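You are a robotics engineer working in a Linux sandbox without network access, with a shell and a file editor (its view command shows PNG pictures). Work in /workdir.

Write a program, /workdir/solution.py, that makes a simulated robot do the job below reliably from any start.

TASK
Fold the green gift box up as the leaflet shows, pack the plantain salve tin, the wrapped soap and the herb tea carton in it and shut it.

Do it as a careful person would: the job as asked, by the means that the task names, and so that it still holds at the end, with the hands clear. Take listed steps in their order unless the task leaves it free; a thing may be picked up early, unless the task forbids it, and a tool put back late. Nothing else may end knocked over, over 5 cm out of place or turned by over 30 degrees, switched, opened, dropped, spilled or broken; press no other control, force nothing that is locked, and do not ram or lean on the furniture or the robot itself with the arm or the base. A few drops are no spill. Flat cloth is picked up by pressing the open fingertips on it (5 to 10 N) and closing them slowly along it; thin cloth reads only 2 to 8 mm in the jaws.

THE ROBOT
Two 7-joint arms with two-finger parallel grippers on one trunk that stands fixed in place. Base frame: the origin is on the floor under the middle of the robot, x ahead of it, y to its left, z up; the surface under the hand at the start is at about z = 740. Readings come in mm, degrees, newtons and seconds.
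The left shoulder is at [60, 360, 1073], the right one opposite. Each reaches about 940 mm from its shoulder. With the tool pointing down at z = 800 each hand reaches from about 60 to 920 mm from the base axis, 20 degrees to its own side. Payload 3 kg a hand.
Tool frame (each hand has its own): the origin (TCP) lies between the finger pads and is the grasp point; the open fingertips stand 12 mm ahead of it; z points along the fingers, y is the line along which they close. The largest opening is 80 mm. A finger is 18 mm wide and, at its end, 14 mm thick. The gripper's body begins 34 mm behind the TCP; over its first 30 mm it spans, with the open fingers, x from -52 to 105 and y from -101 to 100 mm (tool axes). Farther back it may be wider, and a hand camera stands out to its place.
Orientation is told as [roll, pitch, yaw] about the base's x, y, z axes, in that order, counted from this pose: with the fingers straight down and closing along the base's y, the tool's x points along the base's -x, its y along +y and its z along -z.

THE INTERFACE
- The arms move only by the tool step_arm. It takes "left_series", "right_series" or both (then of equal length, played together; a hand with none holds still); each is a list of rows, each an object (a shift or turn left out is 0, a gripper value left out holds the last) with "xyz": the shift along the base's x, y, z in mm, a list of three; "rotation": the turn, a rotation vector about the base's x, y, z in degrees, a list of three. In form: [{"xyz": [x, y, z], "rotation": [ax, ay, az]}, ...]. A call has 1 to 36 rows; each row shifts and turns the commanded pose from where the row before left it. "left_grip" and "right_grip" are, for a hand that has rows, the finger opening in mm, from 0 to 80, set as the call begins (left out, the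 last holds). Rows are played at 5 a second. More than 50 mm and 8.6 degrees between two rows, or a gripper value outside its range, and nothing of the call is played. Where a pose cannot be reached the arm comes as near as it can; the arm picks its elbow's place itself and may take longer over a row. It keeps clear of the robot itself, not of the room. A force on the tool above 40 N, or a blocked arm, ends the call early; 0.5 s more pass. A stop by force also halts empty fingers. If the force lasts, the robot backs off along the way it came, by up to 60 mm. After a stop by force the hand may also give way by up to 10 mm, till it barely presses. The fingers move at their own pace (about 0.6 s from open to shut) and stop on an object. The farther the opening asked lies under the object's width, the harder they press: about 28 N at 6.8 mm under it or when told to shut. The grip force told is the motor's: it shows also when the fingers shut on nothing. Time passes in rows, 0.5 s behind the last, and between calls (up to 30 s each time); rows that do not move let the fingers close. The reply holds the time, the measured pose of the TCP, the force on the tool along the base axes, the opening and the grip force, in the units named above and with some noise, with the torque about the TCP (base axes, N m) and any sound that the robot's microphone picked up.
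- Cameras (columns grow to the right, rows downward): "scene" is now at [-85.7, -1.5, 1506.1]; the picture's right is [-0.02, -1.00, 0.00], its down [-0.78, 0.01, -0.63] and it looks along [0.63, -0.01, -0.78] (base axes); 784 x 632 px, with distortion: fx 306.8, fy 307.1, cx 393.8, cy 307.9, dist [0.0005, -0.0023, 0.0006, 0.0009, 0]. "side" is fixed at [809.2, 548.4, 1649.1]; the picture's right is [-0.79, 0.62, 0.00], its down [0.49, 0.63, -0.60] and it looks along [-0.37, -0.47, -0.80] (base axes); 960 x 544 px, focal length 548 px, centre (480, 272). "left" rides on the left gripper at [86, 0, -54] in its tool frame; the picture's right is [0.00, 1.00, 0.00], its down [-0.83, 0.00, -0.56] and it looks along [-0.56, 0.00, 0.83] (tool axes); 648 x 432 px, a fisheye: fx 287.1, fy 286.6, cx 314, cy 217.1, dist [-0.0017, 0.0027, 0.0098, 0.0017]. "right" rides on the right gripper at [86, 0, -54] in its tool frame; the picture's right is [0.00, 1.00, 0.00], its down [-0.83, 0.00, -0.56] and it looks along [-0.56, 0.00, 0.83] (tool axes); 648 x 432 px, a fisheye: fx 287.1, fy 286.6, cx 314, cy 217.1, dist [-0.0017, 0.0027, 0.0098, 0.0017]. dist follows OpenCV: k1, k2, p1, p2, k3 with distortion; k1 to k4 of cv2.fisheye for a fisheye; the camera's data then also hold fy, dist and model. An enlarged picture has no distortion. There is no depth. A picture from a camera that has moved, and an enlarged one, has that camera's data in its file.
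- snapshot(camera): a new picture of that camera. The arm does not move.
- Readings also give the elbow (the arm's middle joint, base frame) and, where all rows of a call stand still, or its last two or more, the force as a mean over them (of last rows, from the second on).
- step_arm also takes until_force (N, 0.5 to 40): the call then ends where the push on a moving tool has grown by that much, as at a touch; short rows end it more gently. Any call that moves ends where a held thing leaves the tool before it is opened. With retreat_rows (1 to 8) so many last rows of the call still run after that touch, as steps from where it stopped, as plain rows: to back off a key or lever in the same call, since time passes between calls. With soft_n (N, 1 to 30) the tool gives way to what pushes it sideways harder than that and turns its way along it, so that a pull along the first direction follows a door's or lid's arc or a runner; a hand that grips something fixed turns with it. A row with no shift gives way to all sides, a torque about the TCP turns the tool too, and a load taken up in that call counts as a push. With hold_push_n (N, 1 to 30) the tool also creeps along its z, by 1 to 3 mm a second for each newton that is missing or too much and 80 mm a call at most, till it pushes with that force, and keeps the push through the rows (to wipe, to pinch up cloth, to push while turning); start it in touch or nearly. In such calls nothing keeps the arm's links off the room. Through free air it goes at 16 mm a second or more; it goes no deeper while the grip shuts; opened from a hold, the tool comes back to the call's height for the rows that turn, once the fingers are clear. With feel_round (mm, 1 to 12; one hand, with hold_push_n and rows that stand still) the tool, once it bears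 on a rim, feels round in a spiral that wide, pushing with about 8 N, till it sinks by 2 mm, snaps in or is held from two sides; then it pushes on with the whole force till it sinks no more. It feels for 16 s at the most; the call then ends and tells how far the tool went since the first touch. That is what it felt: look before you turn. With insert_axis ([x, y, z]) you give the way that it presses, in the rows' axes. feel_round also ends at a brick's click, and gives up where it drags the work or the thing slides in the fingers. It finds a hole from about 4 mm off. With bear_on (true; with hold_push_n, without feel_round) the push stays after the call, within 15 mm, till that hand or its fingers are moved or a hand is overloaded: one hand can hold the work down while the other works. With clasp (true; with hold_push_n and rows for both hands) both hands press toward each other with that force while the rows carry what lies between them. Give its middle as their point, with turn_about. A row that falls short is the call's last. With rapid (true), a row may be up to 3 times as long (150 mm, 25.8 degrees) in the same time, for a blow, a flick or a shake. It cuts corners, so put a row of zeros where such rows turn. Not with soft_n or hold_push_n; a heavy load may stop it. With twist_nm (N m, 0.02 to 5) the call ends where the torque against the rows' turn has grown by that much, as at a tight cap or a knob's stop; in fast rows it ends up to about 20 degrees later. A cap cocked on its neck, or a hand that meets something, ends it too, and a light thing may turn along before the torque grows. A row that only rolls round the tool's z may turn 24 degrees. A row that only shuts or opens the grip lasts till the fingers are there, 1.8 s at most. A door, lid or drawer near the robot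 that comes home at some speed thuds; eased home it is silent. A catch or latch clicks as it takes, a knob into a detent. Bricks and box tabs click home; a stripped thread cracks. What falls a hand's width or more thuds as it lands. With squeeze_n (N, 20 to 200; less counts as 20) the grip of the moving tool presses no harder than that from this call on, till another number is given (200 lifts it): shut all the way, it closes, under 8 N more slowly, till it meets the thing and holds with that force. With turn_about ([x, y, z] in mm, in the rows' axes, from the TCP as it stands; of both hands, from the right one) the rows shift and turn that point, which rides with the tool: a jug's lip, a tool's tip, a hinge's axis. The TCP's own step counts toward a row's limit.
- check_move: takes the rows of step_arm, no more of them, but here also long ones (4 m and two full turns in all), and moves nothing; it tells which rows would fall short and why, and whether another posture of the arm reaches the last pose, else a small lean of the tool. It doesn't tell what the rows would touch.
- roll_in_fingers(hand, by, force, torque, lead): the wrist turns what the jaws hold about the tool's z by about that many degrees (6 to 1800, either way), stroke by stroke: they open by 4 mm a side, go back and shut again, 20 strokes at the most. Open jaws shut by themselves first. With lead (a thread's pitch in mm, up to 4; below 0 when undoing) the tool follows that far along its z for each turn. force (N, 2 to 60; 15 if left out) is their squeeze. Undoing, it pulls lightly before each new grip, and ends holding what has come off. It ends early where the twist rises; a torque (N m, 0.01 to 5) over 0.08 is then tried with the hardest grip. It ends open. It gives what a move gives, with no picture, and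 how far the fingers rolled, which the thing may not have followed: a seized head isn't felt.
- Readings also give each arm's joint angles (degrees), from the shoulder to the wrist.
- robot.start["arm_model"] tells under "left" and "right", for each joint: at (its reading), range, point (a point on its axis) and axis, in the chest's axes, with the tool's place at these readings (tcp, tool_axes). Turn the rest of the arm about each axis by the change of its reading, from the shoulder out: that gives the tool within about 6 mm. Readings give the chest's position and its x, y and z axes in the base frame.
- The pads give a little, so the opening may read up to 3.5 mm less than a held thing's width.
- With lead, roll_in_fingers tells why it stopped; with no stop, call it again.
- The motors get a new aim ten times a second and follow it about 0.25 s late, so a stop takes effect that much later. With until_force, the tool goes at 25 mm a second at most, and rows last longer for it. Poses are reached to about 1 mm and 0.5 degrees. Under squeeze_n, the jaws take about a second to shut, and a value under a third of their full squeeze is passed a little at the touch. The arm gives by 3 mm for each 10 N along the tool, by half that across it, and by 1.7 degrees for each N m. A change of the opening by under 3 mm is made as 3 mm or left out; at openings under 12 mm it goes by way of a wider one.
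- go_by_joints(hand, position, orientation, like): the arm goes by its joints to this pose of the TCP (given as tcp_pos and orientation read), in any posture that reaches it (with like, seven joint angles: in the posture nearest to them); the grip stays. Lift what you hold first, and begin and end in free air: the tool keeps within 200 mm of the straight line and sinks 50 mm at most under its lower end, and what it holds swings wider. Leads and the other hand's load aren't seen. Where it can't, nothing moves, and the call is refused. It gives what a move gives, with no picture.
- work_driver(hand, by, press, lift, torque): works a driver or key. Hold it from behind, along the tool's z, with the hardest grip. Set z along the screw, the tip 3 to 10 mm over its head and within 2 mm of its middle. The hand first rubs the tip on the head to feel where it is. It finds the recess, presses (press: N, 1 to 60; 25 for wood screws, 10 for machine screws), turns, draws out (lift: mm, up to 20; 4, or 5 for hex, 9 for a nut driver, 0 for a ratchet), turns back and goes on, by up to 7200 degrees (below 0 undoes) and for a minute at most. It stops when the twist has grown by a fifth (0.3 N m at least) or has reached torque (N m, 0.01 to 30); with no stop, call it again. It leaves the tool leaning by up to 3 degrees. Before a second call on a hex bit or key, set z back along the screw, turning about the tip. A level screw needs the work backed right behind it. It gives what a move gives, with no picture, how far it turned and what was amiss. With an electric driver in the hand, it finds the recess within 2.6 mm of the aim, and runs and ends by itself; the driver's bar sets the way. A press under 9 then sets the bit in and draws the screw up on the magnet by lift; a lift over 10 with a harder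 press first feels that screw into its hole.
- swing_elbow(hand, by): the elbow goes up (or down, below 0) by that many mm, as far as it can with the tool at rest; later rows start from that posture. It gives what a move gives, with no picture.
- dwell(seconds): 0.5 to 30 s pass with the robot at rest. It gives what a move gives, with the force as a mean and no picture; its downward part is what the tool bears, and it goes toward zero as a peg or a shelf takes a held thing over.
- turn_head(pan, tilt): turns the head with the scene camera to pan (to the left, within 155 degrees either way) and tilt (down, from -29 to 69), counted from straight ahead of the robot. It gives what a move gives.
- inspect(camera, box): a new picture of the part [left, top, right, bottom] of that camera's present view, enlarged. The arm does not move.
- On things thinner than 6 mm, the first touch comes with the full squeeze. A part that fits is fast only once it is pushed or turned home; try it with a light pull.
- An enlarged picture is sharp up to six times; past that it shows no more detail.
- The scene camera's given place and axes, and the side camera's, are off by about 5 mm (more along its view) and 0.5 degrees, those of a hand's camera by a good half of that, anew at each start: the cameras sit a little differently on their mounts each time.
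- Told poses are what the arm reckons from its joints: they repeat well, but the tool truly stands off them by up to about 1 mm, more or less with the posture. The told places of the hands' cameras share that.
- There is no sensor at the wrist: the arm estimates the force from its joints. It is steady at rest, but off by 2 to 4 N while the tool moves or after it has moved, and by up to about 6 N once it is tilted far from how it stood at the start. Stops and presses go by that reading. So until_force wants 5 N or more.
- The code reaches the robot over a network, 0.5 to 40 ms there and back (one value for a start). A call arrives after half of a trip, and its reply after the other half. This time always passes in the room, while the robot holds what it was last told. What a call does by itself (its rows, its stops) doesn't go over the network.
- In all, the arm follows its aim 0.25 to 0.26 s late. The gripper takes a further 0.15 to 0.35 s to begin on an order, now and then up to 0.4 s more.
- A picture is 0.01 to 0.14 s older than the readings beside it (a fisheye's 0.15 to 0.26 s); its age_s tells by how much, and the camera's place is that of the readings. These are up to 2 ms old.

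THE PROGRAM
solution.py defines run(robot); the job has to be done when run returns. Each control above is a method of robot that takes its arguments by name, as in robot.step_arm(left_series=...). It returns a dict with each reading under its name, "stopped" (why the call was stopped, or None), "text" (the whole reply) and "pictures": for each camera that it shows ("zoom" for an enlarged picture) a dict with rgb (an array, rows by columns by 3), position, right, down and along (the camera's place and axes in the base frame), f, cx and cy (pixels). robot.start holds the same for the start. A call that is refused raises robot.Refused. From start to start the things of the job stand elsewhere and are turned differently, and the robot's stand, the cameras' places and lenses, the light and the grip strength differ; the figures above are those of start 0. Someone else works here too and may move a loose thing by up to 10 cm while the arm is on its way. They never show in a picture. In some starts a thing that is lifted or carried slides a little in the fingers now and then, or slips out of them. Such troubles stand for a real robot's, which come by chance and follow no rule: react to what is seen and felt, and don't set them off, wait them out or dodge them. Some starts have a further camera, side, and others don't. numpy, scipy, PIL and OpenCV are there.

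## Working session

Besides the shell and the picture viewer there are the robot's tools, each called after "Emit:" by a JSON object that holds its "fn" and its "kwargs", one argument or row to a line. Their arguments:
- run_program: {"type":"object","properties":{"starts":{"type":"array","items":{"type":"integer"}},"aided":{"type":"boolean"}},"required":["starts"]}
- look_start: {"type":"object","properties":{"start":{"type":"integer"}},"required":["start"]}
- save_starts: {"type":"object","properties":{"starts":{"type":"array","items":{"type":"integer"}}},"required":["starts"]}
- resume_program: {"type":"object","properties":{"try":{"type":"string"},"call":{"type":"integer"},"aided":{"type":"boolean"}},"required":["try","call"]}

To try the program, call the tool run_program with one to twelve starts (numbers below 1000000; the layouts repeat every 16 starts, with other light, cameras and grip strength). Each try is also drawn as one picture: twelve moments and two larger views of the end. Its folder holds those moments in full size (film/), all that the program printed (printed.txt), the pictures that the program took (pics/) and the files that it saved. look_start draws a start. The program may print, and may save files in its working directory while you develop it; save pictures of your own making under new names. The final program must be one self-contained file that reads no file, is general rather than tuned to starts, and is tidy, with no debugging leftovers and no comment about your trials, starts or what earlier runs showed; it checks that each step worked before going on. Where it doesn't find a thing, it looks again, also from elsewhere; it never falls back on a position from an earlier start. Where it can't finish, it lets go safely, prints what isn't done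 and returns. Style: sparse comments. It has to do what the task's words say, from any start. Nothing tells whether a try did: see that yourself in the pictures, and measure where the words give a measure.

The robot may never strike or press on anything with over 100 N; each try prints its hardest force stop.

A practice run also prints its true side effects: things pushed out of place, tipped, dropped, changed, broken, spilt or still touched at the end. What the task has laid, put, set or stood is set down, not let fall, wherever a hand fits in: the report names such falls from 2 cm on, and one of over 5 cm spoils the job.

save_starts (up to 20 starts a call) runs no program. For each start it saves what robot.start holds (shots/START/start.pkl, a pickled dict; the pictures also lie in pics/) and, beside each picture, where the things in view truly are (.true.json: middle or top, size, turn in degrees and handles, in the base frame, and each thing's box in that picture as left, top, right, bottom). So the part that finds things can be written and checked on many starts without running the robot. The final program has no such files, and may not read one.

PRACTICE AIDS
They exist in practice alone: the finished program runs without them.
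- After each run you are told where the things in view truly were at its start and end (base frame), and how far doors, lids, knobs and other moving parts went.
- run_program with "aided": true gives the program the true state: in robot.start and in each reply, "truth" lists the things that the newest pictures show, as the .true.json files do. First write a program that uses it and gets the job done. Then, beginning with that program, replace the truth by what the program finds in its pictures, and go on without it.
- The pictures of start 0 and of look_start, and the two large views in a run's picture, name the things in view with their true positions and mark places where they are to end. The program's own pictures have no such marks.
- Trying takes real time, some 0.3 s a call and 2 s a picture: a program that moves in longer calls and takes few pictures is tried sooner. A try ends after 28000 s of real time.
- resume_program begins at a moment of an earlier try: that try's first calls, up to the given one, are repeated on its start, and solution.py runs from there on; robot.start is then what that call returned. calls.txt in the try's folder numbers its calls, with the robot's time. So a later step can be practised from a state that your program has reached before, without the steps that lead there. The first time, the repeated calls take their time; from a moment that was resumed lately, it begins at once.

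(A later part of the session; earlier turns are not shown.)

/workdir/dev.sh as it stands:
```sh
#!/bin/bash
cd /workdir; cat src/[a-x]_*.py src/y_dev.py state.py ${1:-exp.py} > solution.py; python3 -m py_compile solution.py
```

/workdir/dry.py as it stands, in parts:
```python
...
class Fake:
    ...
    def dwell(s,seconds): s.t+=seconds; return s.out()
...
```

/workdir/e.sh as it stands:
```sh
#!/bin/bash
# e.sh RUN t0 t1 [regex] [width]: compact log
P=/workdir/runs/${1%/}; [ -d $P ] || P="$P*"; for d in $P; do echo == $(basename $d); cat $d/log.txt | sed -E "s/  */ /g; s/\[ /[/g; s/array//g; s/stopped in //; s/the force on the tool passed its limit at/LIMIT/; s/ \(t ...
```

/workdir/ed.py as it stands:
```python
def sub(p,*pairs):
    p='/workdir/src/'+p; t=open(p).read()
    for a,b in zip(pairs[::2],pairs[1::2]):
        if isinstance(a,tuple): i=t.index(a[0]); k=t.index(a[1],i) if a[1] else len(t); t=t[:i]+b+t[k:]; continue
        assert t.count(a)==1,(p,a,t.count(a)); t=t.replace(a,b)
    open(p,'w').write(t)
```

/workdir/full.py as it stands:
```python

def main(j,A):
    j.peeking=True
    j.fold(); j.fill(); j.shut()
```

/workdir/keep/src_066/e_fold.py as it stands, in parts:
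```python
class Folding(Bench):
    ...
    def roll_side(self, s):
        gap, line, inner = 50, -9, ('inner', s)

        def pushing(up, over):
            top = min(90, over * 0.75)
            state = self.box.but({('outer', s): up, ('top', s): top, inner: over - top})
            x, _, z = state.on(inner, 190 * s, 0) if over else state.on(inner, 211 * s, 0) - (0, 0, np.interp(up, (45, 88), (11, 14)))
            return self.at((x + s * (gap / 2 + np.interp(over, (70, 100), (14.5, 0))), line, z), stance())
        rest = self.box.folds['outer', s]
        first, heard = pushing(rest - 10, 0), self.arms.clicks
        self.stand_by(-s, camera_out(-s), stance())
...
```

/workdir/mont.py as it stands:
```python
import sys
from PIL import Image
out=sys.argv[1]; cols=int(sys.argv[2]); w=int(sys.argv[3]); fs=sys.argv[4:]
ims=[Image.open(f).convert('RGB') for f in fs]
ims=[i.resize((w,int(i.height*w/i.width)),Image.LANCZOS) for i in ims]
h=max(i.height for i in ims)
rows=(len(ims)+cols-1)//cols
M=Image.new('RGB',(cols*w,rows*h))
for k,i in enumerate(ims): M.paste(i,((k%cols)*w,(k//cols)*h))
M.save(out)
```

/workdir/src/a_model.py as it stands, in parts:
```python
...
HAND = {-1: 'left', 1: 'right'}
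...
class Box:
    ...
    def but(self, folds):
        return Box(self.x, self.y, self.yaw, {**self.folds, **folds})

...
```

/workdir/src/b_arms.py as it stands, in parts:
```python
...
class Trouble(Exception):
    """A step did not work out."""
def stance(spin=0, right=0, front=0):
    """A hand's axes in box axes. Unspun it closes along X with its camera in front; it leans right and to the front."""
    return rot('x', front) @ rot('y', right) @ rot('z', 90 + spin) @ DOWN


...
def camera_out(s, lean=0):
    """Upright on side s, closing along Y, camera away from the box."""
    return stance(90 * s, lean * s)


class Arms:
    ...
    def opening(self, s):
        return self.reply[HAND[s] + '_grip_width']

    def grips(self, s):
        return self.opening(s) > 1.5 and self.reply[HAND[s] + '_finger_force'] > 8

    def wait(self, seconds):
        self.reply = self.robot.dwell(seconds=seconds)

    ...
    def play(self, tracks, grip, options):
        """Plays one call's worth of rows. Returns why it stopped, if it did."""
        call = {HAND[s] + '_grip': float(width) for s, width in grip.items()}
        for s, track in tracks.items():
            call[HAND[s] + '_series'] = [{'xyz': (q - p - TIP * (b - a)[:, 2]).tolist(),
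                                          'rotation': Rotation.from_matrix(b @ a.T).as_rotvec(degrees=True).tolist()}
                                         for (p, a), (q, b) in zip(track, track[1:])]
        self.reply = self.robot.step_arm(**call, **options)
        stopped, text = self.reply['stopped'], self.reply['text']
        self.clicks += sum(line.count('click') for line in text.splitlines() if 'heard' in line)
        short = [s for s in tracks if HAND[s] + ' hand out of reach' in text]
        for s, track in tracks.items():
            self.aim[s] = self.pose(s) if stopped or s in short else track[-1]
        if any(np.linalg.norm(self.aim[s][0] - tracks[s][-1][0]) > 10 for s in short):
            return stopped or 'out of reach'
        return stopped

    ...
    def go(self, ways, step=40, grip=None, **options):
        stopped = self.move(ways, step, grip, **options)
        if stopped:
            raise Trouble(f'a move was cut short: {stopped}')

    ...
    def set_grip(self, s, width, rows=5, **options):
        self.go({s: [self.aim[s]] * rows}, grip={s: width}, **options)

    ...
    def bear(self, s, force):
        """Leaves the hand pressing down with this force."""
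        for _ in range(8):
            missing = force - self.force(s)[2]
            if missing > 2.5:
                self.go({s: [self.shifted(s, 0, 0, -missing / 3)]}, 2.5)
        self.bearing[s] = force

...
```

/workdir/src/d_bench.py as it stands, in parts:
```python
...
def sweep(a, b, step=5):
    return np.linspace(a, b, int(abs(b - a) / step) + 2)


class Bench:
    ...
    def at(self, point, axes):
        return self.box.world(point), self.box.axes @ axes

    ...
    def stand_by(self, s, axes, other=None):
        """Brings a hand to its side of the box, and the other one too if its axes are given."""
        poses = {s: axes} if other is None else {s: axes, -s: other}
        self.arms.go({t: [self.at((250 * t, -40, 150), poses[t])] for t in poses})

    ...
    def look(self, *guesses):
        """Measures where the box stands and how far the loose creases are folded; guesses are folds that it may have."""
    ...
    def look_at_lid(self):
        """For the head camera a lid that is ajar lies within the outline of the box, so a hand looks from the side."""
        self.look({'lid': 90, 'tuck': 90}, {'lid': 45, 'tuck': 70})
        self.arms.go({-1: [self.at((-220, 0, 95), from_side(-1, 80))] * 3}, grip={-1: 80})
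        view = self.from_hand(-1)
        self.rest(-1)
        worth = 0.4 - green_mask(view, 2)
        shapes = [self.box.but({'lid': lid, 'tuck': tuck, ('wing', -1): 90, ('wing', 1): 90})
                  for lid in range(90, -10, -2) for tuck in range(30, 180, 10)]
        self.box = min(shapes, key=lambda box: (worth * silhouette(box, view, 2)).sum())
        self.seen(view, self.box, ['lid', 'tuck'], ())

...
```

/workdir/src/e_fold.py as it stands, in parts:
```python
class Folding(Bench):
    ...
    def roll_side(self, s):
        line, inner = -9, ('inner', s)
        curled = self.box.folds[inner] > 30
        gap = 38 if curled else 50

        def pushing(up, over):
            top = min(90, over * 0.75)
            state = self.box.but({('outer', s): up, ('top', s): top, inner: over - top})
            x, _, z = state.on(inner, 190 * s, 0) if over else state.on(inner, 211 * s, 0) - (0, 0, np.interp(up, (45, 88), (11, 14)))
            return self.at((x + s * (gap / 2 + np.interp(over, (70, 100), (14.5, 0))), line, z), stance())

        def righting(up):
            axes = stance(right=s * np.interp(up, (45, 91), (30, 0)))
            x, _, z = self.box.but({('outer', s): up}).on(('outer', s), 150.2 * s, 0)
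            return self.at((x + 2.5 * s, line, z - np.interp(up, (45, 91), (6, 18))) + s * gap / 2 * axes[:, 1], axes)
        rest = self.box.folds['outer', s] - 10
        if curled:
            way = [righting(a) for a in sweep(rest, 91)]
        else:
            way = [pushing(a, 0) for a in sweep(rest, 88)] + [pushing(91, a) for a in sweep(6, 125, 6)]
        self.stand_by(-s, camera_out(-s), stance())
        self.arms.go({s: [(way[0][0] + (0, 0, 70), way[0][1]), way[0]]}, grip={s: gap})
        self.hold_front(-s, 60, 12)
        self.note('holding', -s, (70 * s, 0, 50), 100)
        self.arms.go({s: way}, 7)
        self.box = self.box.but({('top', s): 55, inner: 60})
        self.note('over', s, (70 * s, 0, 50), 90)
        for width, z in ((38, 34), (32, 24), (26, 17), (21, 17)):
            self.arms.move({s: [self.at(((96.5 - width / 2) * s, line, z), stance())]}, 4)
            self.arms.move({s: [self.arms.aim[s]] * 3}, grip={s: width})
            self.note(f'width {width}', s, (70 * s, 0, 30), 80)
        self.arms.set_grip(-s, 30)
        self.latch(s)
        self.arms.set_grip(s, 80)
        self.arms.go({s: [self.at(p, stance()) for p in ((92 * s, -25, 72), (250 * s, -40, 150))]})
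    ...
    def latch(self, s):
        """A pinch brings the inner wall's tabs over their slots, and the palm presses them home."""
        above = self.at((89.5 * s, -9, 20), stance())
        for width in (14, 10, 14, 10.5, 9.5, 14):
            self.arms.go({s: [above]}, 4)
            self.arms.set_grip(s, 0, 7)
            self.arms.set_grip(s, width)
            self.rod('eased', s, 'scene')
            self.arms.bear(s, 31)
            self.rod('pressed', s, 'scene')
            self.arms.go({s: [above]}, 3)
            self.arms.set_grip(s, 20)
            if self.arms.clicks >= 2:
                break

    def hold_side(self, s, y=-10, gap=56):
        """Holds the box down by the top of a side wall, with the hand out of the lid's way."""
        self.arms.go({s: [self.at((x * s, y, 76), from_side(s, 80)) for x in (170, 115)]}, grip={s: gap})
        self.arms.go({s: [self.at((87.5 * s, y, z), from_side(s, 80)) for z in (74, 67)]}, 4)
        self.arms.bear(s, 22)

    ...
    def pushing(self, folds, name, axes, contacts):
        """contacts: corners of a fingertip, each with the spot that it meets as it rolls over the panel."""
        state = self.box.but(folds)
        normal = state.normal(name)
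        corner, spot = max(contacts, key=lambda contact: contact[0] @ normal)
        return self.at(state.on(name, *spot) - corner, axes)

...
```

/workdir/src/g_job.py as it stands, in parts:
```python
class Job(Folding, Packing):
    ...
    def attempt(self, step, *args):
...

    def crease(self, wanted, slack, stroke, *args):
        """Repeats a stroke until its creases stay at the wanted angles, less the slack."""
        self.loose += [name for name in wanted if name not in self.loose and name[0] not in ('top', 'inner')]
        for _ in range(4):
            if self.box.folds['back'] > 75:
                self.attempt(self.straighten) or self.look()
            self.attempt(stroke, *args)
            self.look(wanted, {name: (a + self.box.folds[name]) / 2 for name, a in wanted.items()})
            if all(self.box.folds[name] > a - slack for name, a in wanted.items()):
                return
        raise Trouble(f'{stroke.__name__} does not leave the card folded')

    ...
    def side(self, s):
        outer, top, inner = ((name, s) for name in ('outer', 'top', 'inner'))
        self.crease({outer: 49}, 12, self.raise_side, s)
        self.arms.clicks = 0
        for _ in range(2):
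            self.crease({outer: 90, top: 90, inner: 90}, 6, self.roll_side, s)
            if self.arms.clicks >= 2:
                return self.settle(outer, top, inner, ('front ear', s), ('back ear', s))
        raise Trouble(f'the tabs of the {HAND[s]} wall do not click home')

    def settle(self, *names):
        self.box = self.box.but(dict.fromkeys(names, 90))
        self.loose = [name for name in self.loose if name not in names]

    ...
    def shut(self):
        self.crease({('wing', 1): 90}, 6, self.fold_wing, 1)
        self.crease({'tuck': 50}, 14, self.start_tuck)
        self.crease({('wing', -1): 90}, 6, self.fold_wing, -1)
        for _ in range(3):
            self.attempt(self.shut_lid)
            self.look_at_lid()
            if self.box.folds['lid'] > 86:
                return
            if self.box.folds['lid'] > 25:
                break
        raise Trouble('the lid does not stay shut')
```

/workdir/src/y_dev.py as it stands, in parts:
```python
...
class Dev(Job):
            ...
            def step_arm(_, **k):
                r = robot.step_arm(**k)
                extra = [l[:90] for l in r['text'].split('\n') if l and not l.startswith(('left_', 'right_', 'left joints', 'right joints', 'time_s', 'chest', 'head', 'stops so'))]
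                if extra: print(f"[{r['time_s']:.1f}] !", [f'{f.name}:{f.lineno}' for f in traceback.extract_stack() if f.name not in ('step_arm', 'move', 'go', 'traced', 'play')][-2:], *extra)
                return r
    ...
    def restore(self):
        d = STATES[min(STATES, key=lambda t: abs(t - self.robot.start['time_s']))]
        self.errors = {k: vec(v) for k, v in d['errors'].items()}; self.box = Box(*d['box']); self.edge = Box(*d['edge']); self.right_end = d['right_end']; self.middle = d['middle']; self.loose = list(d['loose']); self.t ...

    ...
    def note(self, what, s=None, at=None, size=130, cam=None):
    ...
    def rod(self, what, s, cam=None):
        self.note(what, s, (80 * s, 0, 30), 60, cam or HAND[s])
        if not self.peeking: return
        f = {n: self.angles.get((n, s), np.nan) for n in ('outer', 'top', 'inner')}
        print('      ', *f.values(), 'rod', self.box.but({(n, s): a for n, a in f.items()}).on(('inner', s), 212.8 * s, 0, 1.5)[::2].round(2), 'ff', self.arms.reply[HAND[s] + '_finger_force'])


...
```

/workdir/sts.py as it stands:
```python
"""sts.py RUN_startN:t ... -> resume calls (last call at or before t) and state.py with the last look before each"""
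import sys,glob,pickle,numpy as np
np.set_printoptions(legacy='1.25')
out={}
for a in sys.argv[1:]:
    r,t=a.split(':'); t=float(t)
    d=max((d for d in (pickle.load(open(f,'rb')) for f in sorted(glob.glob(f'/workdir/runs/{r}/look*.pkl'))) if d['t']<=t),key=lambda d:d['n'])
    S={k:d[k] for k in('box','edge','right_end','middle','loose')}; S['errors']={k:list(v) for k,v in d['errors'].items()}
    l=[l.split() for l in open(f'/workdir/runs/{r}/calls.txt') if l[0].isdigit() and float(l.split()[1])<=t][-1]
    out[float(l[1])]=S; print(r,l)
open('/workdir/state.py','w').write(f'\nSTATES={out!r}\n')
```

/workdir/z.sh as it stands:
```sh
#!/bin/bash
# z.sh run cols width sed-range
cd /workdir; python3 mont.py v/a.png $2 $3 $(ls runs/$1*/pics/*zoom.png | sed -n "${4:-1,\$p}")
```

```bash
cd /workdir && ./e.sh 067 0 9999 "ears in" 200; python3 mont.py v/a.png 2 640 $(ls runs/067_start2/pics/*zoom.png | sed -n '45p;48p')
```

```text
== 067_start0
[292] ears in: r p[82.3 1.8 14.5] e[6.3 1.8 3.5] F[18.9 2.7 3.7] g51.9 beR=141 feR=133 back=88 box[-1.4 0.6 1. ] yaw-0.4 tilt0
[345] ears in: l p[-81.3 1.8 13.6] e[-5.3 1.8 2.6] F[-16. 0.4 6.7] g52.3 beL=139 feL=137 front=84 back=88 box[1.5 -1.4 1. ] yaw-1.5 tilt0
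== 067_start1
[335] ears in: r p[82.3 0.6 14. ] e[6.3 0.6 3. ] F[17.1 0.1 5.6] g52.2 beR=134 feR=134 back=88 box[-2. -0.5 1. ] yaw-0.1 tilt0
[388] ears in: l p[-81.5 0.8 13.7] e[-5.5 0.8 2.7] F[-16.5 2.1 5.2] g51.4 beL=140 feL=132 back=87 box[1.8 -2.7 1. ] yaw-1.2 tilt0
== 067_start11
[328] ears in: r p[82.7 1.3 14.6] e[6.7 1.3 3.6] F[16.1 -0.6 5.5] g52.1 beR=133 feR=130 back=89 box[-3. 1.5 1. ] yaw0.5 tilt0
[380] ears in: l p[-82.7 0.5 14.1] e[-6.7 0.5 3.1] F[-16.9 -0.2 5. ] g51.6 beL=138 feL=134 front=84 back=89 box[0.7 -1.3 1. ] yaw-1.7 tilt0
== 067_start2
[328] ears in: r p[83.4 0.9 14. ] e[7.4 0.9 3. ] F[14.3 -1.1 7.8] g51.8 beR=135 feR=131 back=85 box[-0.5 0. 1. ] yaw0.5 tilt0
[380] ears in: l p[-82.3 1.2 13.8] e[-6.3 1.2 2.8] F[-17.1 1.6 2.5] g52.4 beL=133 feL=131 front=83 back=85 box[2.1 -1.5 1. ] yaw-1.7 tilt0
== 067_start4
[382] ears in: r p[82.2 0.4 13.9] e[6.2 0.4 2.9] F[19. -1.2 5.4] g52.2 beR=139 feR=134 back=87 box[-0.2 -0.2 1. ] yaw0.7 tilt0
[435] ears in: l p[-81.8 1.6 14. ] e[-5.8 1.6 3. ] F[-15.1 1.1 4.1] g51.6 beL=139 feL=133 front=84 back=87 box[2.1 -2.3 1. ] yaw-1.5 tilt0
== 067_start5
[336] ears in: r p[81.8 1.6 14.1] e[5.8 1.6 3.1] F[16.2 -2.9 4.7] g52.2 beR=139 feR=135 back=87 box[-0.8 0.8 1. ] yaw-0.2 tilt0
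[388] ears in: l p[-81.3 1.2 13.3] e[-5.3 1.2 2.3] F[-14.9 0.1 7.2] g51.9 beL=139 feL=136 back=88 box[1.9 -1. 1. ] yaw-1.5 tilt0
```

View /workdir/v/a.png

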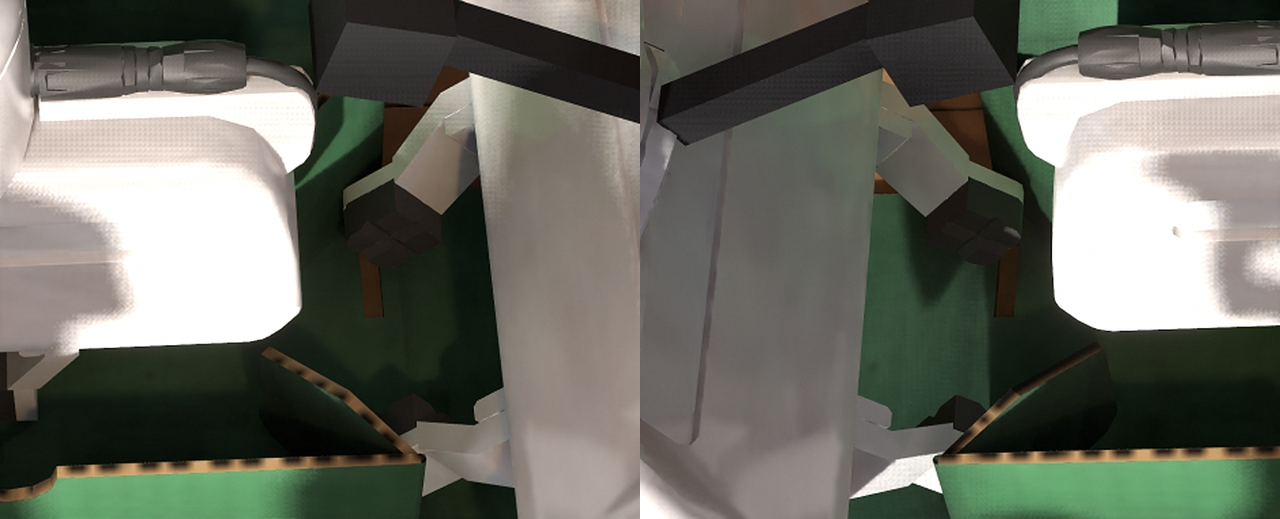

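```bash
cd /workdir
python3 - <<'EOF'
from ed import sub
sub('e_fold.py',
("        line, inner = -9, ('inner', s)\n","\n        def pushing(up"),"        gap, line, inner = 50, -9, ('inner', s)\n",
("\n        def righting(up):","        self.stand_by(-s, camera_out(-s), stance())"),'''        way = [pushing(a, 0) for a in sweep(self.box.folds['outer', s] - 10, 88)] + [pushing(91, a) for a in sweep(6, 125, 6)]
''',
"        self.arms.go({s: way}, 7)\n        self.box = self.box.but({('top', s): 55, inner: 60})\n","        self.box = self.box.but({('top', s): 90, inner: 90})\n        self.arms.go({s: way}, 7)\n",
("        above = self.at((89.5 * s, -9, 20), stance())","\n    def hold_side"),'''        above, width = self.at((89.5 * s, -9, 20), stance()), 10
        for _ in range(6):
            self.arms.go({s: [above]}, 4)
            self.arms.set_grip(s, 0, 7)
            thickness = self.arms.opening(s)
            for _ in range(5):  # a tight pinch would take up the push, a slack one lets the tabs spring back
                self.arms.set_grip(s, width, 8)
                self.note(f'loose {width:.1f} {thickness} {self.arms.reply[HAND[s] + "_finger_force"]}', s)
                if not self.arms.grips(s) and self.arms.opening(s) < thickness + 0.8:
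                    break
                width += 0.3 if self.arms.grips(s) else -0.3
                self.arms.set_grip(s, 14)
            self.arms.bear(s, 31)
            self.rod('pressed', s, 'scene')
            self.arms.set_grip(s, 14)
            self.arms.bear(s, 31)
            self.rod('again', s, 'scene')
            self.arms.go({s: [above]}, 3, grip={s: 20})
            if self.arms.clicks >= 2:
                break
''')
sub('g_job.py',
("        for _ in range(2):\n            self.crease({outer: 90, top","\n    def settle"),'''        for _ in range(3):
            if self.box.folds[inner] == 0:
                self.stroke({outer: 90}, self.roll_side, s)
        if self.arms.clicks < 2 or self.box.folds[outer] < 84:
            raise Trouble(f'the tabs of the {HAND[s]} wall do not click home')
        self.settle(outer, ('front ear', s), ('back ear', s))
''',
"        outer, top, inner = ((name, s) for name in ('outer', 'top', 'inner'))\n","        outer, inner = ('outer', s), ('inner', s)\n",
('    def crease(self',"            if all(self.box.folds[name] > a - slack"),'''    def stroke(self, wanted, step, *args):
        """Makes a stroke that should leave creases at the wanted angles, and looks at what it did."""
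        self.loose += [name for name in wanted if name not in self.loose]
        if self.box.folds['back'] > 75:
            self.attempt(self.straighten) or self.look()
        self.attempt(step, *args)
        self.look(wanted, {name: (a + self.box.folds[name]) / 2 for name, a in wanted.items()})

    def crease(self, wanted, slack, step, *args):
        for _ in range(4):
            self.stroke(wanted, step, *args)
''',
"f'{stroke.__name__} does not","f'{step.__name__} does not")
EOF
python3 sts.py 067_start2:482.5 073_start11:756.5 067_start5:850
cat > exp.py <<'EOF'

def main(j,A):
    j.restore(); j.peeking=True
    t=A.reply['time_s']
    if t<800:
        s=1 if t<500 else -1
        A.set_grip(-s,30); j.latch(s)
    else:
        j.look_at_lid(); j.attempt(j.shut_lid); j.look_at_lid()
EOF
./dev.sh
```

```text
067_start2 ['285', '481.9', 's', 'inspect']
073_start11 ['465', '756.4', 's', 'inspect']
067_start5 ['507', '850.0', 's', 'inspect']
```

Emit:
{"fn": "resume_program", "kwargs": {
  "try": "067_start2",
  "call": 284,
  "aided": true
}}

```text
start 2: the program ran to its end; ended at 503 s after 16 calls; force stops 4, the hardest at 54 N; side effects: gift right side is still touched; gift right inner is still touched; gift right roll is still touched; picture: runs/074_start2/film.png
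truly, at the start (base frame, mm): green gift box middle [501.0, 62.0, 741.0], turned -70.0 degrees; plantain salve tin middle [428.0, 348.0, 749.0], turned 88.0 degrees; green gift box inside top [505.0, 63.0, 743.0], turned -70.0 degrees; wrapped soap middle [782.0, 353.0, 749.0], turned -129.0 degrees; herb tea carton middle [710.0, -170.0, 749.0], turned 58.0 degrees; green gift box right inner wall middle [564.0, -112.0, 741.0], turned to 0.0 degrees (shut 90.0, open 0.0); green gift box right wall top middle [553.0, -82.0, 741.0], turned to 0.0 degrees (shut 90.0, open 0.0); green gift box right back ear middle [614.0, -17.0, 741.0], turned to 0.0 degrees (shut 90.0, open 0.0); green gift box right outer wall middle [543.0, -53.0, 741.0], turned to -0.0 degrees (shut 90.0, open 0.0); green gift box right lid wing middle [687.0, 21.0, 741.0], turned to 0.0 degrees (shut 90.0, open 0.0); green gift box right front ear middle [465.0, -71.0, 741.0], turned to -0.0 degrees (shut 90.0, open 0.0); gift box leaflet middle [889.0, 34.0, 873.0], turned -92.0 degrees; green gift box back wall middle [577.0, 90.0, 741.0], turned to -0.0 degrees (shut 90.0, open 0.0); green gift box left lid wing middle [617.0, 214.0, 741.0], turned to 0.0 degrees (shut 90.0, open 0.0); green gift box lid middle [652.0, 117.0, 741.0], turned to -0.0 degrees (shut 90.0, open 0.0); green gift box left back ear middle [537.0, 195.0, 741.0], turned to 0.0 degrees (shut 90.0, open 0.0)
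truly, at the end (base frame, mm): green gift box middle [442.0, 54.0, 742.0], turned -88.0 degrees; plantain salve tin middle [467.0, 380.0, 749.0], turned 88.0 degrees; wrapped soap middle [665.0, 388.0, 749.0], turned -175.0 degrees; herb tea carton middle [532.0, -269.0, 749.0], turned 3.0 degrees; green gift box right outer wall middle [445.0, -40.0, 770.0], turned to 89.3 degrees (shut 90.0, open 0.0); green gift box right inner wall middle [444.0, -30.0, 773.0], turned to 101.8 degrees (shut 90.0, open 0.0); green gift box right front ear middle [412.0, -37.0, 771.0], turned to 89.4 degrees (shut 90.0, open 0.0); green gift box right wall top middle [445.0, -37.0, 800.0], turned to 71.8 degrees (shut 90.0, open 0.0); green gift box left front ear middle [407.0, 148.0, 771.0], turned to 77.0 degrees (shut 90.0, open 0.0); green gift box right back ear middle [478.0, -35.0, 772.0], turned to 89.3 degrees (shut 90.0, open 0.0); green gift box front wall middle [387.0, 52.0, 770.0], turned to 83.9 degrees (shut 90.0, open 0.0); green gift box left outer wall middle [439.0, 176.0, 742.0], turned to 0.3 degrees (shut 90.0, open 0.0); green gift box left back ear middle [474.0, 149.0, 772.0], turned to 78.2 degrees (shut 90.0, open 0.0); green gift box back wall middle [499.0, 55.0, 770.0], turned to 81.7 degrees (shut 90.0, open 0.0); green gift box right lid wing middle [508.0, -47.0, 849.0], turned to 1.3 degrees (shut 90.0, open 0.0); green gift box left wall top middle [438.0, 208.0, 742.0], turned to -0.1 degrees (shut 90.0, open 0.0)
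truly, parts that move: green gift box right inner wall turns from 90 (shut) to 0 (open) degrees: 0 at the start, 0 to 115.2 on the way, 101.8 at the end; green gift box right wall top turns from 90 (shut) to 0 (open) degrees: 0 at the start, 0 to 72.2 on the way, 71.8 at the end; green gift box right back ear turns from 90 (shut) to 0 (open) degrees: 0 at the start, 0 to 89.7 on the way, 89.3 at the end; green gift box right outer wall turns from 90 (shut) to 0 (open) degrees: -0 at the start, -0 to 90.2 on the way, 89.3 at the end; green gift box right lid wing turns from 90 (shut) to 0 (open) degrees: 0 at the start, 0 to 1.4 on the way, 1.3 at the end; green gift box right front ear turns from 90 (shut) to 0 (open) degrees: -0 at the start, -0 to 89.7 on the way, 89.4 at the end; green gift box back wall turns from 90 (shut) to 0 (open) degrees: -0 at the start, -0 to 81.7 on the way, 81.7 at the end; green gift box left lid wing turns from 90 (shut) to 0 (open) degrees: 0 at the start, 0 to 0 on the way, 0 at the end
a move was cut short: stopped in row 8 (right hand): the force on the tool passed its limit at 42 N (the readings are from after the stop); the commanded pose is now the measured one ['latch:940', 'bear:290', 'go:269']
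```

Emit:
{"fn": "resume_program", "kwargs": {
  "try": "067_start5",
  "call": 506,
  "aided": true
}}

```text
start 5: the program ran to its end; ended at 921 s after 35 calls; force stops 2, the hardest at 45 N; side effects: none; picture: runs/075_start5/film.png
truly, at the start (base frame, mm): green gift box middle [497.0, 36.0, 741.0], turned -107.0 degrees; plantain salve tin middle [661.0, 233.0, 749.0], turned 105.0 degrees; green gift box inside top [501.0, 35.0, 743.0], turned -107.0 degrees; wrapped soap middle [765.0, 247.0, 749.0], turned -108.0 degrees; herb tea carton middle [661.0, -198.0, 749.0], turned 42.0 degrees; green gift box right lid wing middle [622.0, -109.0, 741.0], turned to 0.0 degrees (shut 90.0, open 0.0); green gift box right back ear middle [541.0, -95.0, 741.0], turned to 0.0 degrees (shut 90.0, open 0.0); green gift box left inner wall middle [551.0, 213.0, 741.0], turned to 0.0 degrees (shut 90.0, open 0.0); green gift box right inner wall middle [444.0, -141.0, 741.0], turned to 0.0 degrees (shut 90.0, open 0.0); green gift box left wall top middle [542.0, 184.0, 741.0], turned to 0.0 degrees (shut 90.0, open 0.0); green gift box right wall top middle [453.0, -111.0, 741.0], turned to 0.0 degrees (shut 90.0, open 0.0); green gift box right outer wall middle [462.0, -81.0, 741.0], turned to -0.0 degrees (shut 90.0, open 0.0); green gift box left outer wall middle [533.0, 153.0, 741.0], turned to -0.0 degrees (shut 90.0, open 0.0); green gift box left back ear middle [606.0, 121.0, 741.0], turned to 0.0 degrees (shut 90.0, open 0.0); green gift box lid middle [651.0, -10.0, 741.0], turned to -0.0 degrees (shut 90.0, open 0.0); green gift box tuck flap middle [723.0, -32.0, 741.0], turned to -0.0 degrees (shut 90.0, open 0.0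)
truly, at the end (base frame, mm): green gift box middle [446.0, 3.0, 742.0], turned -87.0 degrees; plantain salve tin middle [446.0, 6.0, 752.0], turned 105.0 degrees; green gift box inside top [450.0, 4.0, 743.0], turned -87.0 degrees; wrapped soap middle [442.0, 57.0, 752.0], turned 1.0 degrees; herb tea carton middle [447.0, -50.0, 753.0], turned 6.0 degrees; green gift box left wall top middle [440.0, 93.0, 798.0], turned to 94.9 degrees (shut 90.0, open 0.0); green gift box right wall top middle [451.0, -87.0, 798.0], turned to 94.9 degrees (shut 90.0, open 0.0); green gift box left outer wall middle [440.0, 97.0, 770.0], turned to 89.6 degrees (shut 90.0, open 0.0); green gift box left back ear middle [469.0, 95.0, 768.0], turned to 89.5 degrees (shut 90.0, open 0.0); green gift box right outer wall middle [451.0, -90.0, 770.0], turned to 89.6 degrees (shut 90.0, open 0.0); green gift box left inner wall middle [441.0, 90.0, 770.0], turned to 85.4 degrees (shut 90.0, open 0.0); green gift box left lid wing middle [442.0, 86.0, 776.0], turned to 89.2 degrees (shut 90.0, open 0.0); green gift box right back ear middle [480.0, -85.0, 768.0], turned to 89.5 degrees (shut 90.0, open 0.0); green gift box left front ear middle [411.0, 92.0, 769.0], turned to 89.4 degrees (shut 90.0, open 0.0); green gift box right front ear middle [421.0, -88.0, 769.0], turned to 89.5 degrees (shut 90.0, open 0.0); green gift box right inner wall middle [451.0, -83.0, 770.0], turned to 85.3 degrees (shut 90.0, open 0.0)
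truly, parts that move: green gift box right lid wing turns from 90 (shut) to 0 (open) degrees: 0 at the start, 0 to 149.6 on the way, 87.9 at the end; green gift box right back ear turns from 90 (shut) to 0 (open) degrees: 0 at the start, 0 to 90.8 on the way, 89.5 at the end; green gift box left inner wall turns from 90 (shut) to 0 (open) degrees: 0 at the start, 0 to 105.8 on the way, 85.4 at the end; green gift box right inner wall turns from 90 (shut) to 0 (open) degrees: 0 at the start, 0 to 109.4 on the way, 85.3 at the end; green gift box left wall top turns from 90 (shut) to 0 (open) degrees: 0 at the start, 0 to 99.5 on the way, 94.9 at the end; green gift box right wall top turns from 90 (shut) to 0 (open) degrees: 0 at the start, 0 to 96.9 on the way, 94.9 at the end; green gift box right outer wall turns from 90 (shut) to 0 (open) degrees: -0 at the start, -0 to 90.3 on the way, 89.6 at the end; green gift box left outer wall turns from 90 (shut) to 0 (open) degrees: -0 at the start, -0 to 90.4 on the way, 89.6 at the end
```

```bash
cd /workdir; ./e.sh 074 0 9999 . 175 | grep -v width; ./e.sh 075 0 9999 . 175; ./z.sh 075 2 600 '2p;$p'
```

```text
== 074_start2
[491] loose 10.0 9.0 3.3: r p[89.9 -8.6 18.9] e[0.4 0.4 -1.1] F[-1.7 -0.6 -0.7] g9.3
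[494] pressed: r p[89.2 -7.7 15.6] e[-0.3 1.3 11.8] F[4.2 -6.4 31.6] g9.9 outerR=90 innerR=107 feR=90 topR=72 feL=77 beR=90 front=84 beL=78 wingR=1 back=82 box[-0.9 0.4 2. ] y
 90.2 72.1 107.0 rod [85.8 4.9] ff 6.2
[497.2] ! ['latch:940', 'bear:290'] row 3 (right hand): LIMIT 42 N (the reading
[499.3] ! ['latch:940', 'bear:290'] row 8 (right hand): LIMIT 54 N (the reading
[501.4] ! ['latch:940', 'bear:290'] row 8 (right hand): LIMIT 41 N (the reading
[503.5] ! ['latch:940', 'bear:290'] row 8 (right hand): LIMIT 42 N (the reading
a move was cut short: row 8 (right hand): LIMIT 42 N
[504] fail: l p[-59.9 -53. 32.8] e[0.2 0.1 -0. ] F[-0.2 0.3 0.1] g29.8 q[18 18 23 154 45 3 -94]
[504] fail: r p[87.4 -5.2 15.8] e[0. 0. 0.] F[-1.8 -1.1 3.5] g14.5 q[26 28 12 136 -19 17 53]
== 075_start5
[849.9] #0 Box(446.4,4.0,-86.3) sh0.89 [0.4 1. 0.7] lid=3 tuck=172 wingL=92/89 innerL=90/86 wingR=86/86 topR=90/95
[861.6] #1 Box(446.4,4.0,-86.3) sh0.84 [0.4 1. 0.7] lid=4/5 tuck=170/48 innerL=90/86
[885] lid 68: r p[-1. -25.6 79.6] e[-1. -1.2 2.8] F[2.8 -4.9 6.1] g40.5 topL=95 wingL=89 tuck=110 lid=65 outerL=90 innerL=86 beL=90 feL=90 front=90 wingR=88 topR=95 box[1. -0.
[886.5] ! ['shut_lid:1023'] row 5 (right hand): the held thing left the tool
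[891] pressed: r p[0.2 -37.9 57.3] e[0.2 0.1 2.1] F[2.1 1.6 6.9] g39.9 lid=91 tuck=88 back=91 box[1. -0.4 1. ] yaw-0.7 tilt0
[910.1] #4 Box(445.7,4.0,-86.5) sh0.89 [-0.3 1. 0.5] lid=40 tuck=5 wingL=91/89 topL=90/95 innerL=90/85 wingR=77 topR=90/95 innerR=90/85
[920.7] #5 Box(445.7,4.0,-86.5) sh0.87 [-0.3 1. 0.5] lid=90/91 tuck=80/88 topL=90/95 innerL=90/85
```

View /workdir/v/a.png

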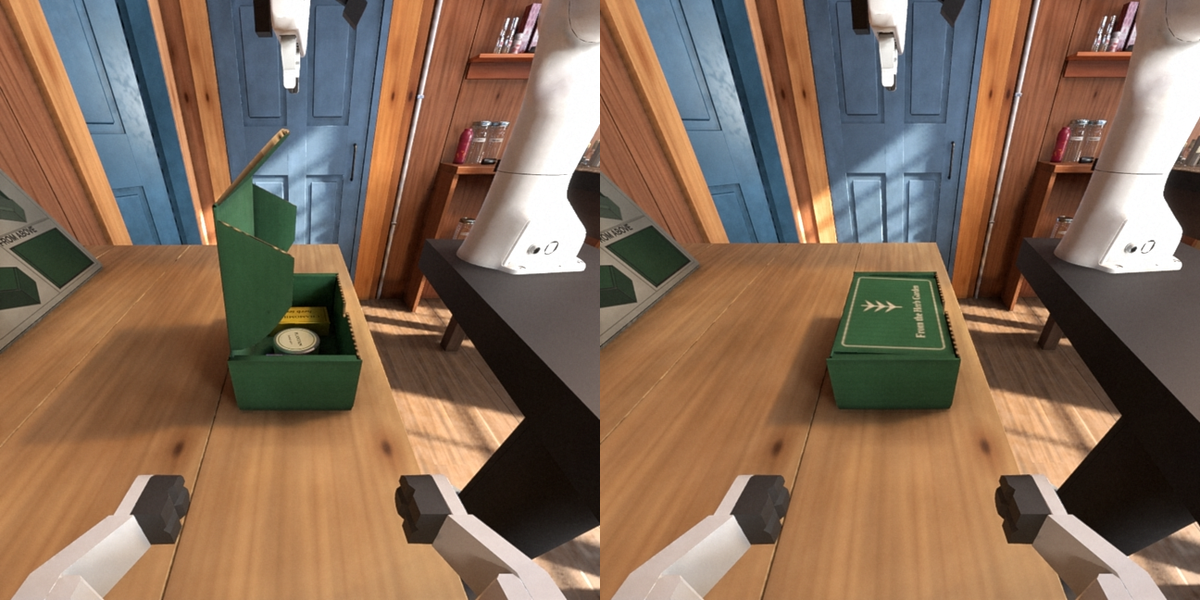

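```bash
cd /workdir && python3 - <<'EOF'
from ed import sub
sub('d_bench.py',("        shapes = [self.box.but({'lid': lid","        self.box = min(shapes"),'''        shapes = [self.box.but({'lid': lid, 'tuck': max(55, lid), ('wing', -1): 90, ('wing', 1): 90}) for lid in range(90, -10, -2)]
''',"self.look({'lid': 90, 'tuck': 90}, {'lid': 45, 'tuck': 70})","self.look({'lid': 90, 'tuck': 90})")
EOF
cat > exp.py <<'EOF'

def main(j,A):
    j.restore(); j.peeking=True
    s=1
    A.set_grip(-s,30)
    above=j.at((89.5 * s, -9, 20), stance())
    A.go({s:[above]},4); A.set_grip(s,0,7); A.set_grip(s,10,8)
    for i in range(5):
        A.bear(s,33); j.rod('pressed',s,'scene'); A.wait(4); j.rod('waited',s,'scene')
        if A.clicks>=2: break
        A.go({s:[j.at((89.5 * s, -9, 17), stance())]},3); j.rod('up',s,'scene')
EOF
./dev.sh
```

```text
(no output)
```

Emit:
{"fn": "resume_program", "kwargs": {
  "try": "067_start2",
  "call": 284,
  "aided": true
}}

```text
start 2: the program ran to its end; ended at 536 s after 45 calls; force stops 0; side effects: gift right side is still touched; gift right inner is still touched; gift right roll is still touched; picture: runs/076_start2/film.png
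truly, at the start (base frame, mm): green gift box middle [501.0, 62.0, 741.0], turned -70.0 degrees; plantain salve tin middle [428.0, 348.0, 749.0], turned 88.0 degrees; green gift box inside top [505.0, 63.0, 743.0], turned -70.0 degrees; wrapped soap middle [782.0, 353.0, 749.0], turned -129.0 degrees; herb tea carton middle [710.0, -170.0, 749.0], turned 58.0 degrees; green gift box right inner wall middle [564.0, -112.0, 741.0], turned to 0.0 degrees (shut 90.0, open 0.0); green gift box right wall top middle [553.0, -82.0, 741.0], turned to 0.0 degrees (shut 90.0, open 0.0); green gift box right back ear middle [614.0, -17.0, 741.0], turned to 0.0 degrees (shut 90.0, open 0.0); green gift box right outer wall middle [543.0, -53.0, 741.0], turned to -0.0 degrees (shut 90.0, open 0.0); green gift box right lid wing middle [687.0, 21.0, 741.0], turned to 0.0 degrees (shut 90.0, open 0.0); green gift box right front ear middle [465.0, -71.0, 741.0], turned to -0.0 degrees (shut 90.0, open 0.0); gift box leaflet middle [889.0, 34.0, 873.0], turned -92.0 degrees; green gift box back wall middle [577.0, 90.0, 741.0], turned to -0.0 degrees (shut 90.0, open 0.0); green gift box left lid wing middle [617.0, 214.0, 741.0], turned to 0.0 degrees (shut 90.0, open 0.0); green gift box lid middle [652.0, 117.0, 741.0], turned to -0.0 degrees (shut 90.0, open 0.0); green gift box left back ear middle [537.0, 195.0, 741.0], turned to 0.0 degrees (shut 90.0, open 0.0)
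truly, at the end (base frame, mm): green gift box middle [438.0, 53.0, 744.0], turned -88.0 degrees; plantain salve tin middle [467.0, 380.0, 749.0], turned 88.0 degrees; wrapped soap middle [665.0, 388.0, 749.0], turned -175.0 degrees; herb tea carton middle [532.0, -269.0, 749.0], turned 3.0 degrees; green gift box right outer wall middle [441.0, -40.0, 773.0], turned to 89.5 degrees (shut 90.0, open 0.0); green gift box right inner wall middle [440.0, -33.0, 773.0], turned to 90.2 degrees (shut 90.0, open 0.0); green gift box right front ear middle [410.0, -37.0, 772.0], turned to 89.4 degrees (shut 90.0, open 0.0); green gift box right wall top middle [441.0, -37.0, 801.0], turned to 90.3 degrees (shut 90.0, open 0.0); green gift box right back ear middle [471.0, -36.0, 772.0], turned to 89.4 degrees (shut 90.0, open 0.0); green gift box left front ear middle [404.0, 148.0, 772.0], turned to 77.0 degrees (shut 90.0, open 0.0); green gift box front wall middle [385.0, 52.0, 773.0], turned to 87.9 degrees (shut 90.0, open 0.0); green gift box left outer wall middle [435.0, 175.0, 744.0], turned to 0.2 degrees (shut 90.0, open 0.0); green gift box left back ear middle [467.0, 149.0, 772.0], turned to 78.2 degrees (shut 90.0, open 0.0); green gift box right lid wing middle [493.0, -48.0, 852.0], turned to 1.3 degrees (shut 90.0, open 0.0); green gift box back wall middle [492.0, 55.0, 773.0], turned to 88.0 degrees (shut 90.0, open 0.0); green gift box left wall top middle [434.0, 207.0, 744.0], turned to -0.1 degrees (shut 90.0, open 0.0)
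truly, parts that move: green gift box right inner wall turns from 90 (shut) to 0 (open) degrees: 0 at the start, 0 to 115.2 on the way, 90.2 at the end; green gift box right wall top turns from 90 (shut) to 0 (open) degrees: 0 at the start, 0 to 90.3 on the way, 90.3 at the end; green gift box right back ear turns from 90 (shut) to 0 (open) degrees: 0 at the start, 0 to 89.7 on the way, 89.4 at the end; green gift box right outer wall turns from 90 (shut) to 0 (open) degrees: -0 at the start, -0 to 90.2 on the way, 89.5 at the end; green gift box right lid wing turns from 90 (shut) to 0 (open) degrees: 0 at the start, 0 to 1.4 on the way, 1.3 at the end; green gift box right front ear turns from 90 (shut) to 0 (open) degrees: -0 at the start, -0 to 89.7 on the way, 89.4 at the end; green gift box back wall turns from 90 (shut) to 0 (open) degrees: -0 at the start, -0 to 88 on the way, 88 at the end; green gift box left lid wing turns from 90 (shut) to 0 (open) degrees: 0 at the start, 0 to 0 on the way, 0 at the end
```

```bash
cd /workdir && ./e.sh 076 0 9999 . 175 | sed 's/box.*//'
```

```text
== 076_start2
[494] pressed: r p[89.3 -7.7 15.3] e[-0.2 1.3 12.1] F[4.5 -6.7 31.6] g9.9 outerR=90 innerR=107 feR=90 topR=72 feL=77 beR=90 front=84 beL=78 wingR=1 back=82 
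 90.2 72.3 106.8 rod [85.7 4.9] ff 6.5
[498] waited: r p[89.1 -7.3 14.5] e[-0.4 1.7 11.3] F[3.8 -5. 28.7] g10.0 innerR=97 topR=83 front=88 back=87 
 89.6 83.0 97.4 rod [86.8 3.7] ff 7.1
[500] up: r p[90.5 -9. 16.3] e[1. 0. -0.7] F[-1.8 0.4 0.1] g9.4 
 89.6 83.5 96.9 rod [86.8 3.6] ff 5.1
[503] pressed: r p[88.9 -8.3 13.9] e[-0.6 0.7 12.9] F[4.8 -10.3 33.7] g9.8 innerR=91 topR=90 
 89.6 89.9 90.6 rod [86.8 2.9] ff 5.6
[507] waited: r p[88.8 -8.1 13.8] e[-0.7 0.9 12.8] F[5. -10.1 33.3] g9.8 
 89.6 90.2 90.3 rod [86.8 2.8] ff 5.3
[509] up: r p[89.9 -8.1 16.5] e[0.4 0.9 -0.5] F[-0.9 0.7 -1.5] g9.4 
 89.5 90.2 90.2 rod [86.7 2.8] ff 4.9
[512] pressed: r p[89.4 -8. 13.5] e[-0.1 1. 13.6] F[4.1 -7.8 34. ] g9.8 
 89.9 90.3 90.2 rod [86.8 2.8] ff 5.8
[517] waited: r p[89.2 -7.8 13.5] e[-0.3 1.2 13.6] F[4. -7.6 33.4] g9.8 
 89.8 90.3 90.2 rod [86.8 2.8] ff 5.4
[518] up: r p[89.6 -8.7 16.9] e[0.1 0.3 -0.1] F[0. 0.7 -1.4] g9.4 
 89.5 90.3 90.2 rod [86.8 2.8] ff 5.1
[521] pressed: r p[88.9 -8. 13.7] e[-0.6 1. 12.6] F[4.6 -8.4 30.9] g9.8 
 89.9 90.3 90.2 rod [86.8 2.8] ff 5.4
[526] waited: r p[88.9 -7.8 13.7] e[-0.6 1.2 12.6] F[4.1 -8. 30.5] g9.8 
 89.9 90.3 90.2 rod [86.8 2.8] ff 4.9
[527] up: r p[89.8 -8.3 16.8] e[0.3 0.7 -0.2] F[-2.4 1.3 -0.7] g9.4 
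 89.5 90.3 90.2 rod [86.8 2.8] ff 5.2
[530] pressed: r p[89.7 -7.7 13.7] e[0.2 1.3 13.1] F[4.3 -7.3 31.1] g9.8 
 89.9 90.3 90.2 rod [86.8 2.8] ff 5.7
[534] waited: r p[89.5 -7.6 13.7] e[-0. 1.4 13.1] F[3.9 -6.9 31.2] g9.8 
 89.9 90.3 90.2 rod [86.8 2.8] ff 6.4
[536] up: r p[90. -8.6 16.5] e[0.5 0.4 -0.5] F[-2.3 -1. 0. ] g9.4 
 89.5 90.3 90.2 rod [86.8 2.8] ff 4.3
```

```bash
cd /workdir; python3 - <<'EOF'
from ed import sub
sub('e_fold.py',('''            self.arms.bear(s, 31)
            self.rod('pressed\'''',"            self.arms.go({s: [above]}, 3, grip"),'''            for _ in range(2):
                self.arms.bear(s, 32)
                self.arms.wait(3)
            self.rod('pressed', s, 'scene')
''')
sub('b_arms.py',"        self.reply = self.robot.dwell(seconds=seconds)\n","        self.take(self.robot.dwell(seconds=seconds))\n",
"    def wait(self",'''    def take(self, reply):
        self.reply = reply
        self.clicks += sum(line.count('click') for line in reply['text'].splitlines() if 'heard' in line)

    def wait(self''',
"        self.reply = self.robot.step_arm(**call, **options)\n","        self.take(self.robot.step_arm(**call, **options))\n",
"        self.clicks += sum(line.count('click') for line in text.splitlines() if 'heard' in line)\n","")
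EOF
./dev.sh full.py; cp -r src keep/src_077
```

```text
(no output)
```

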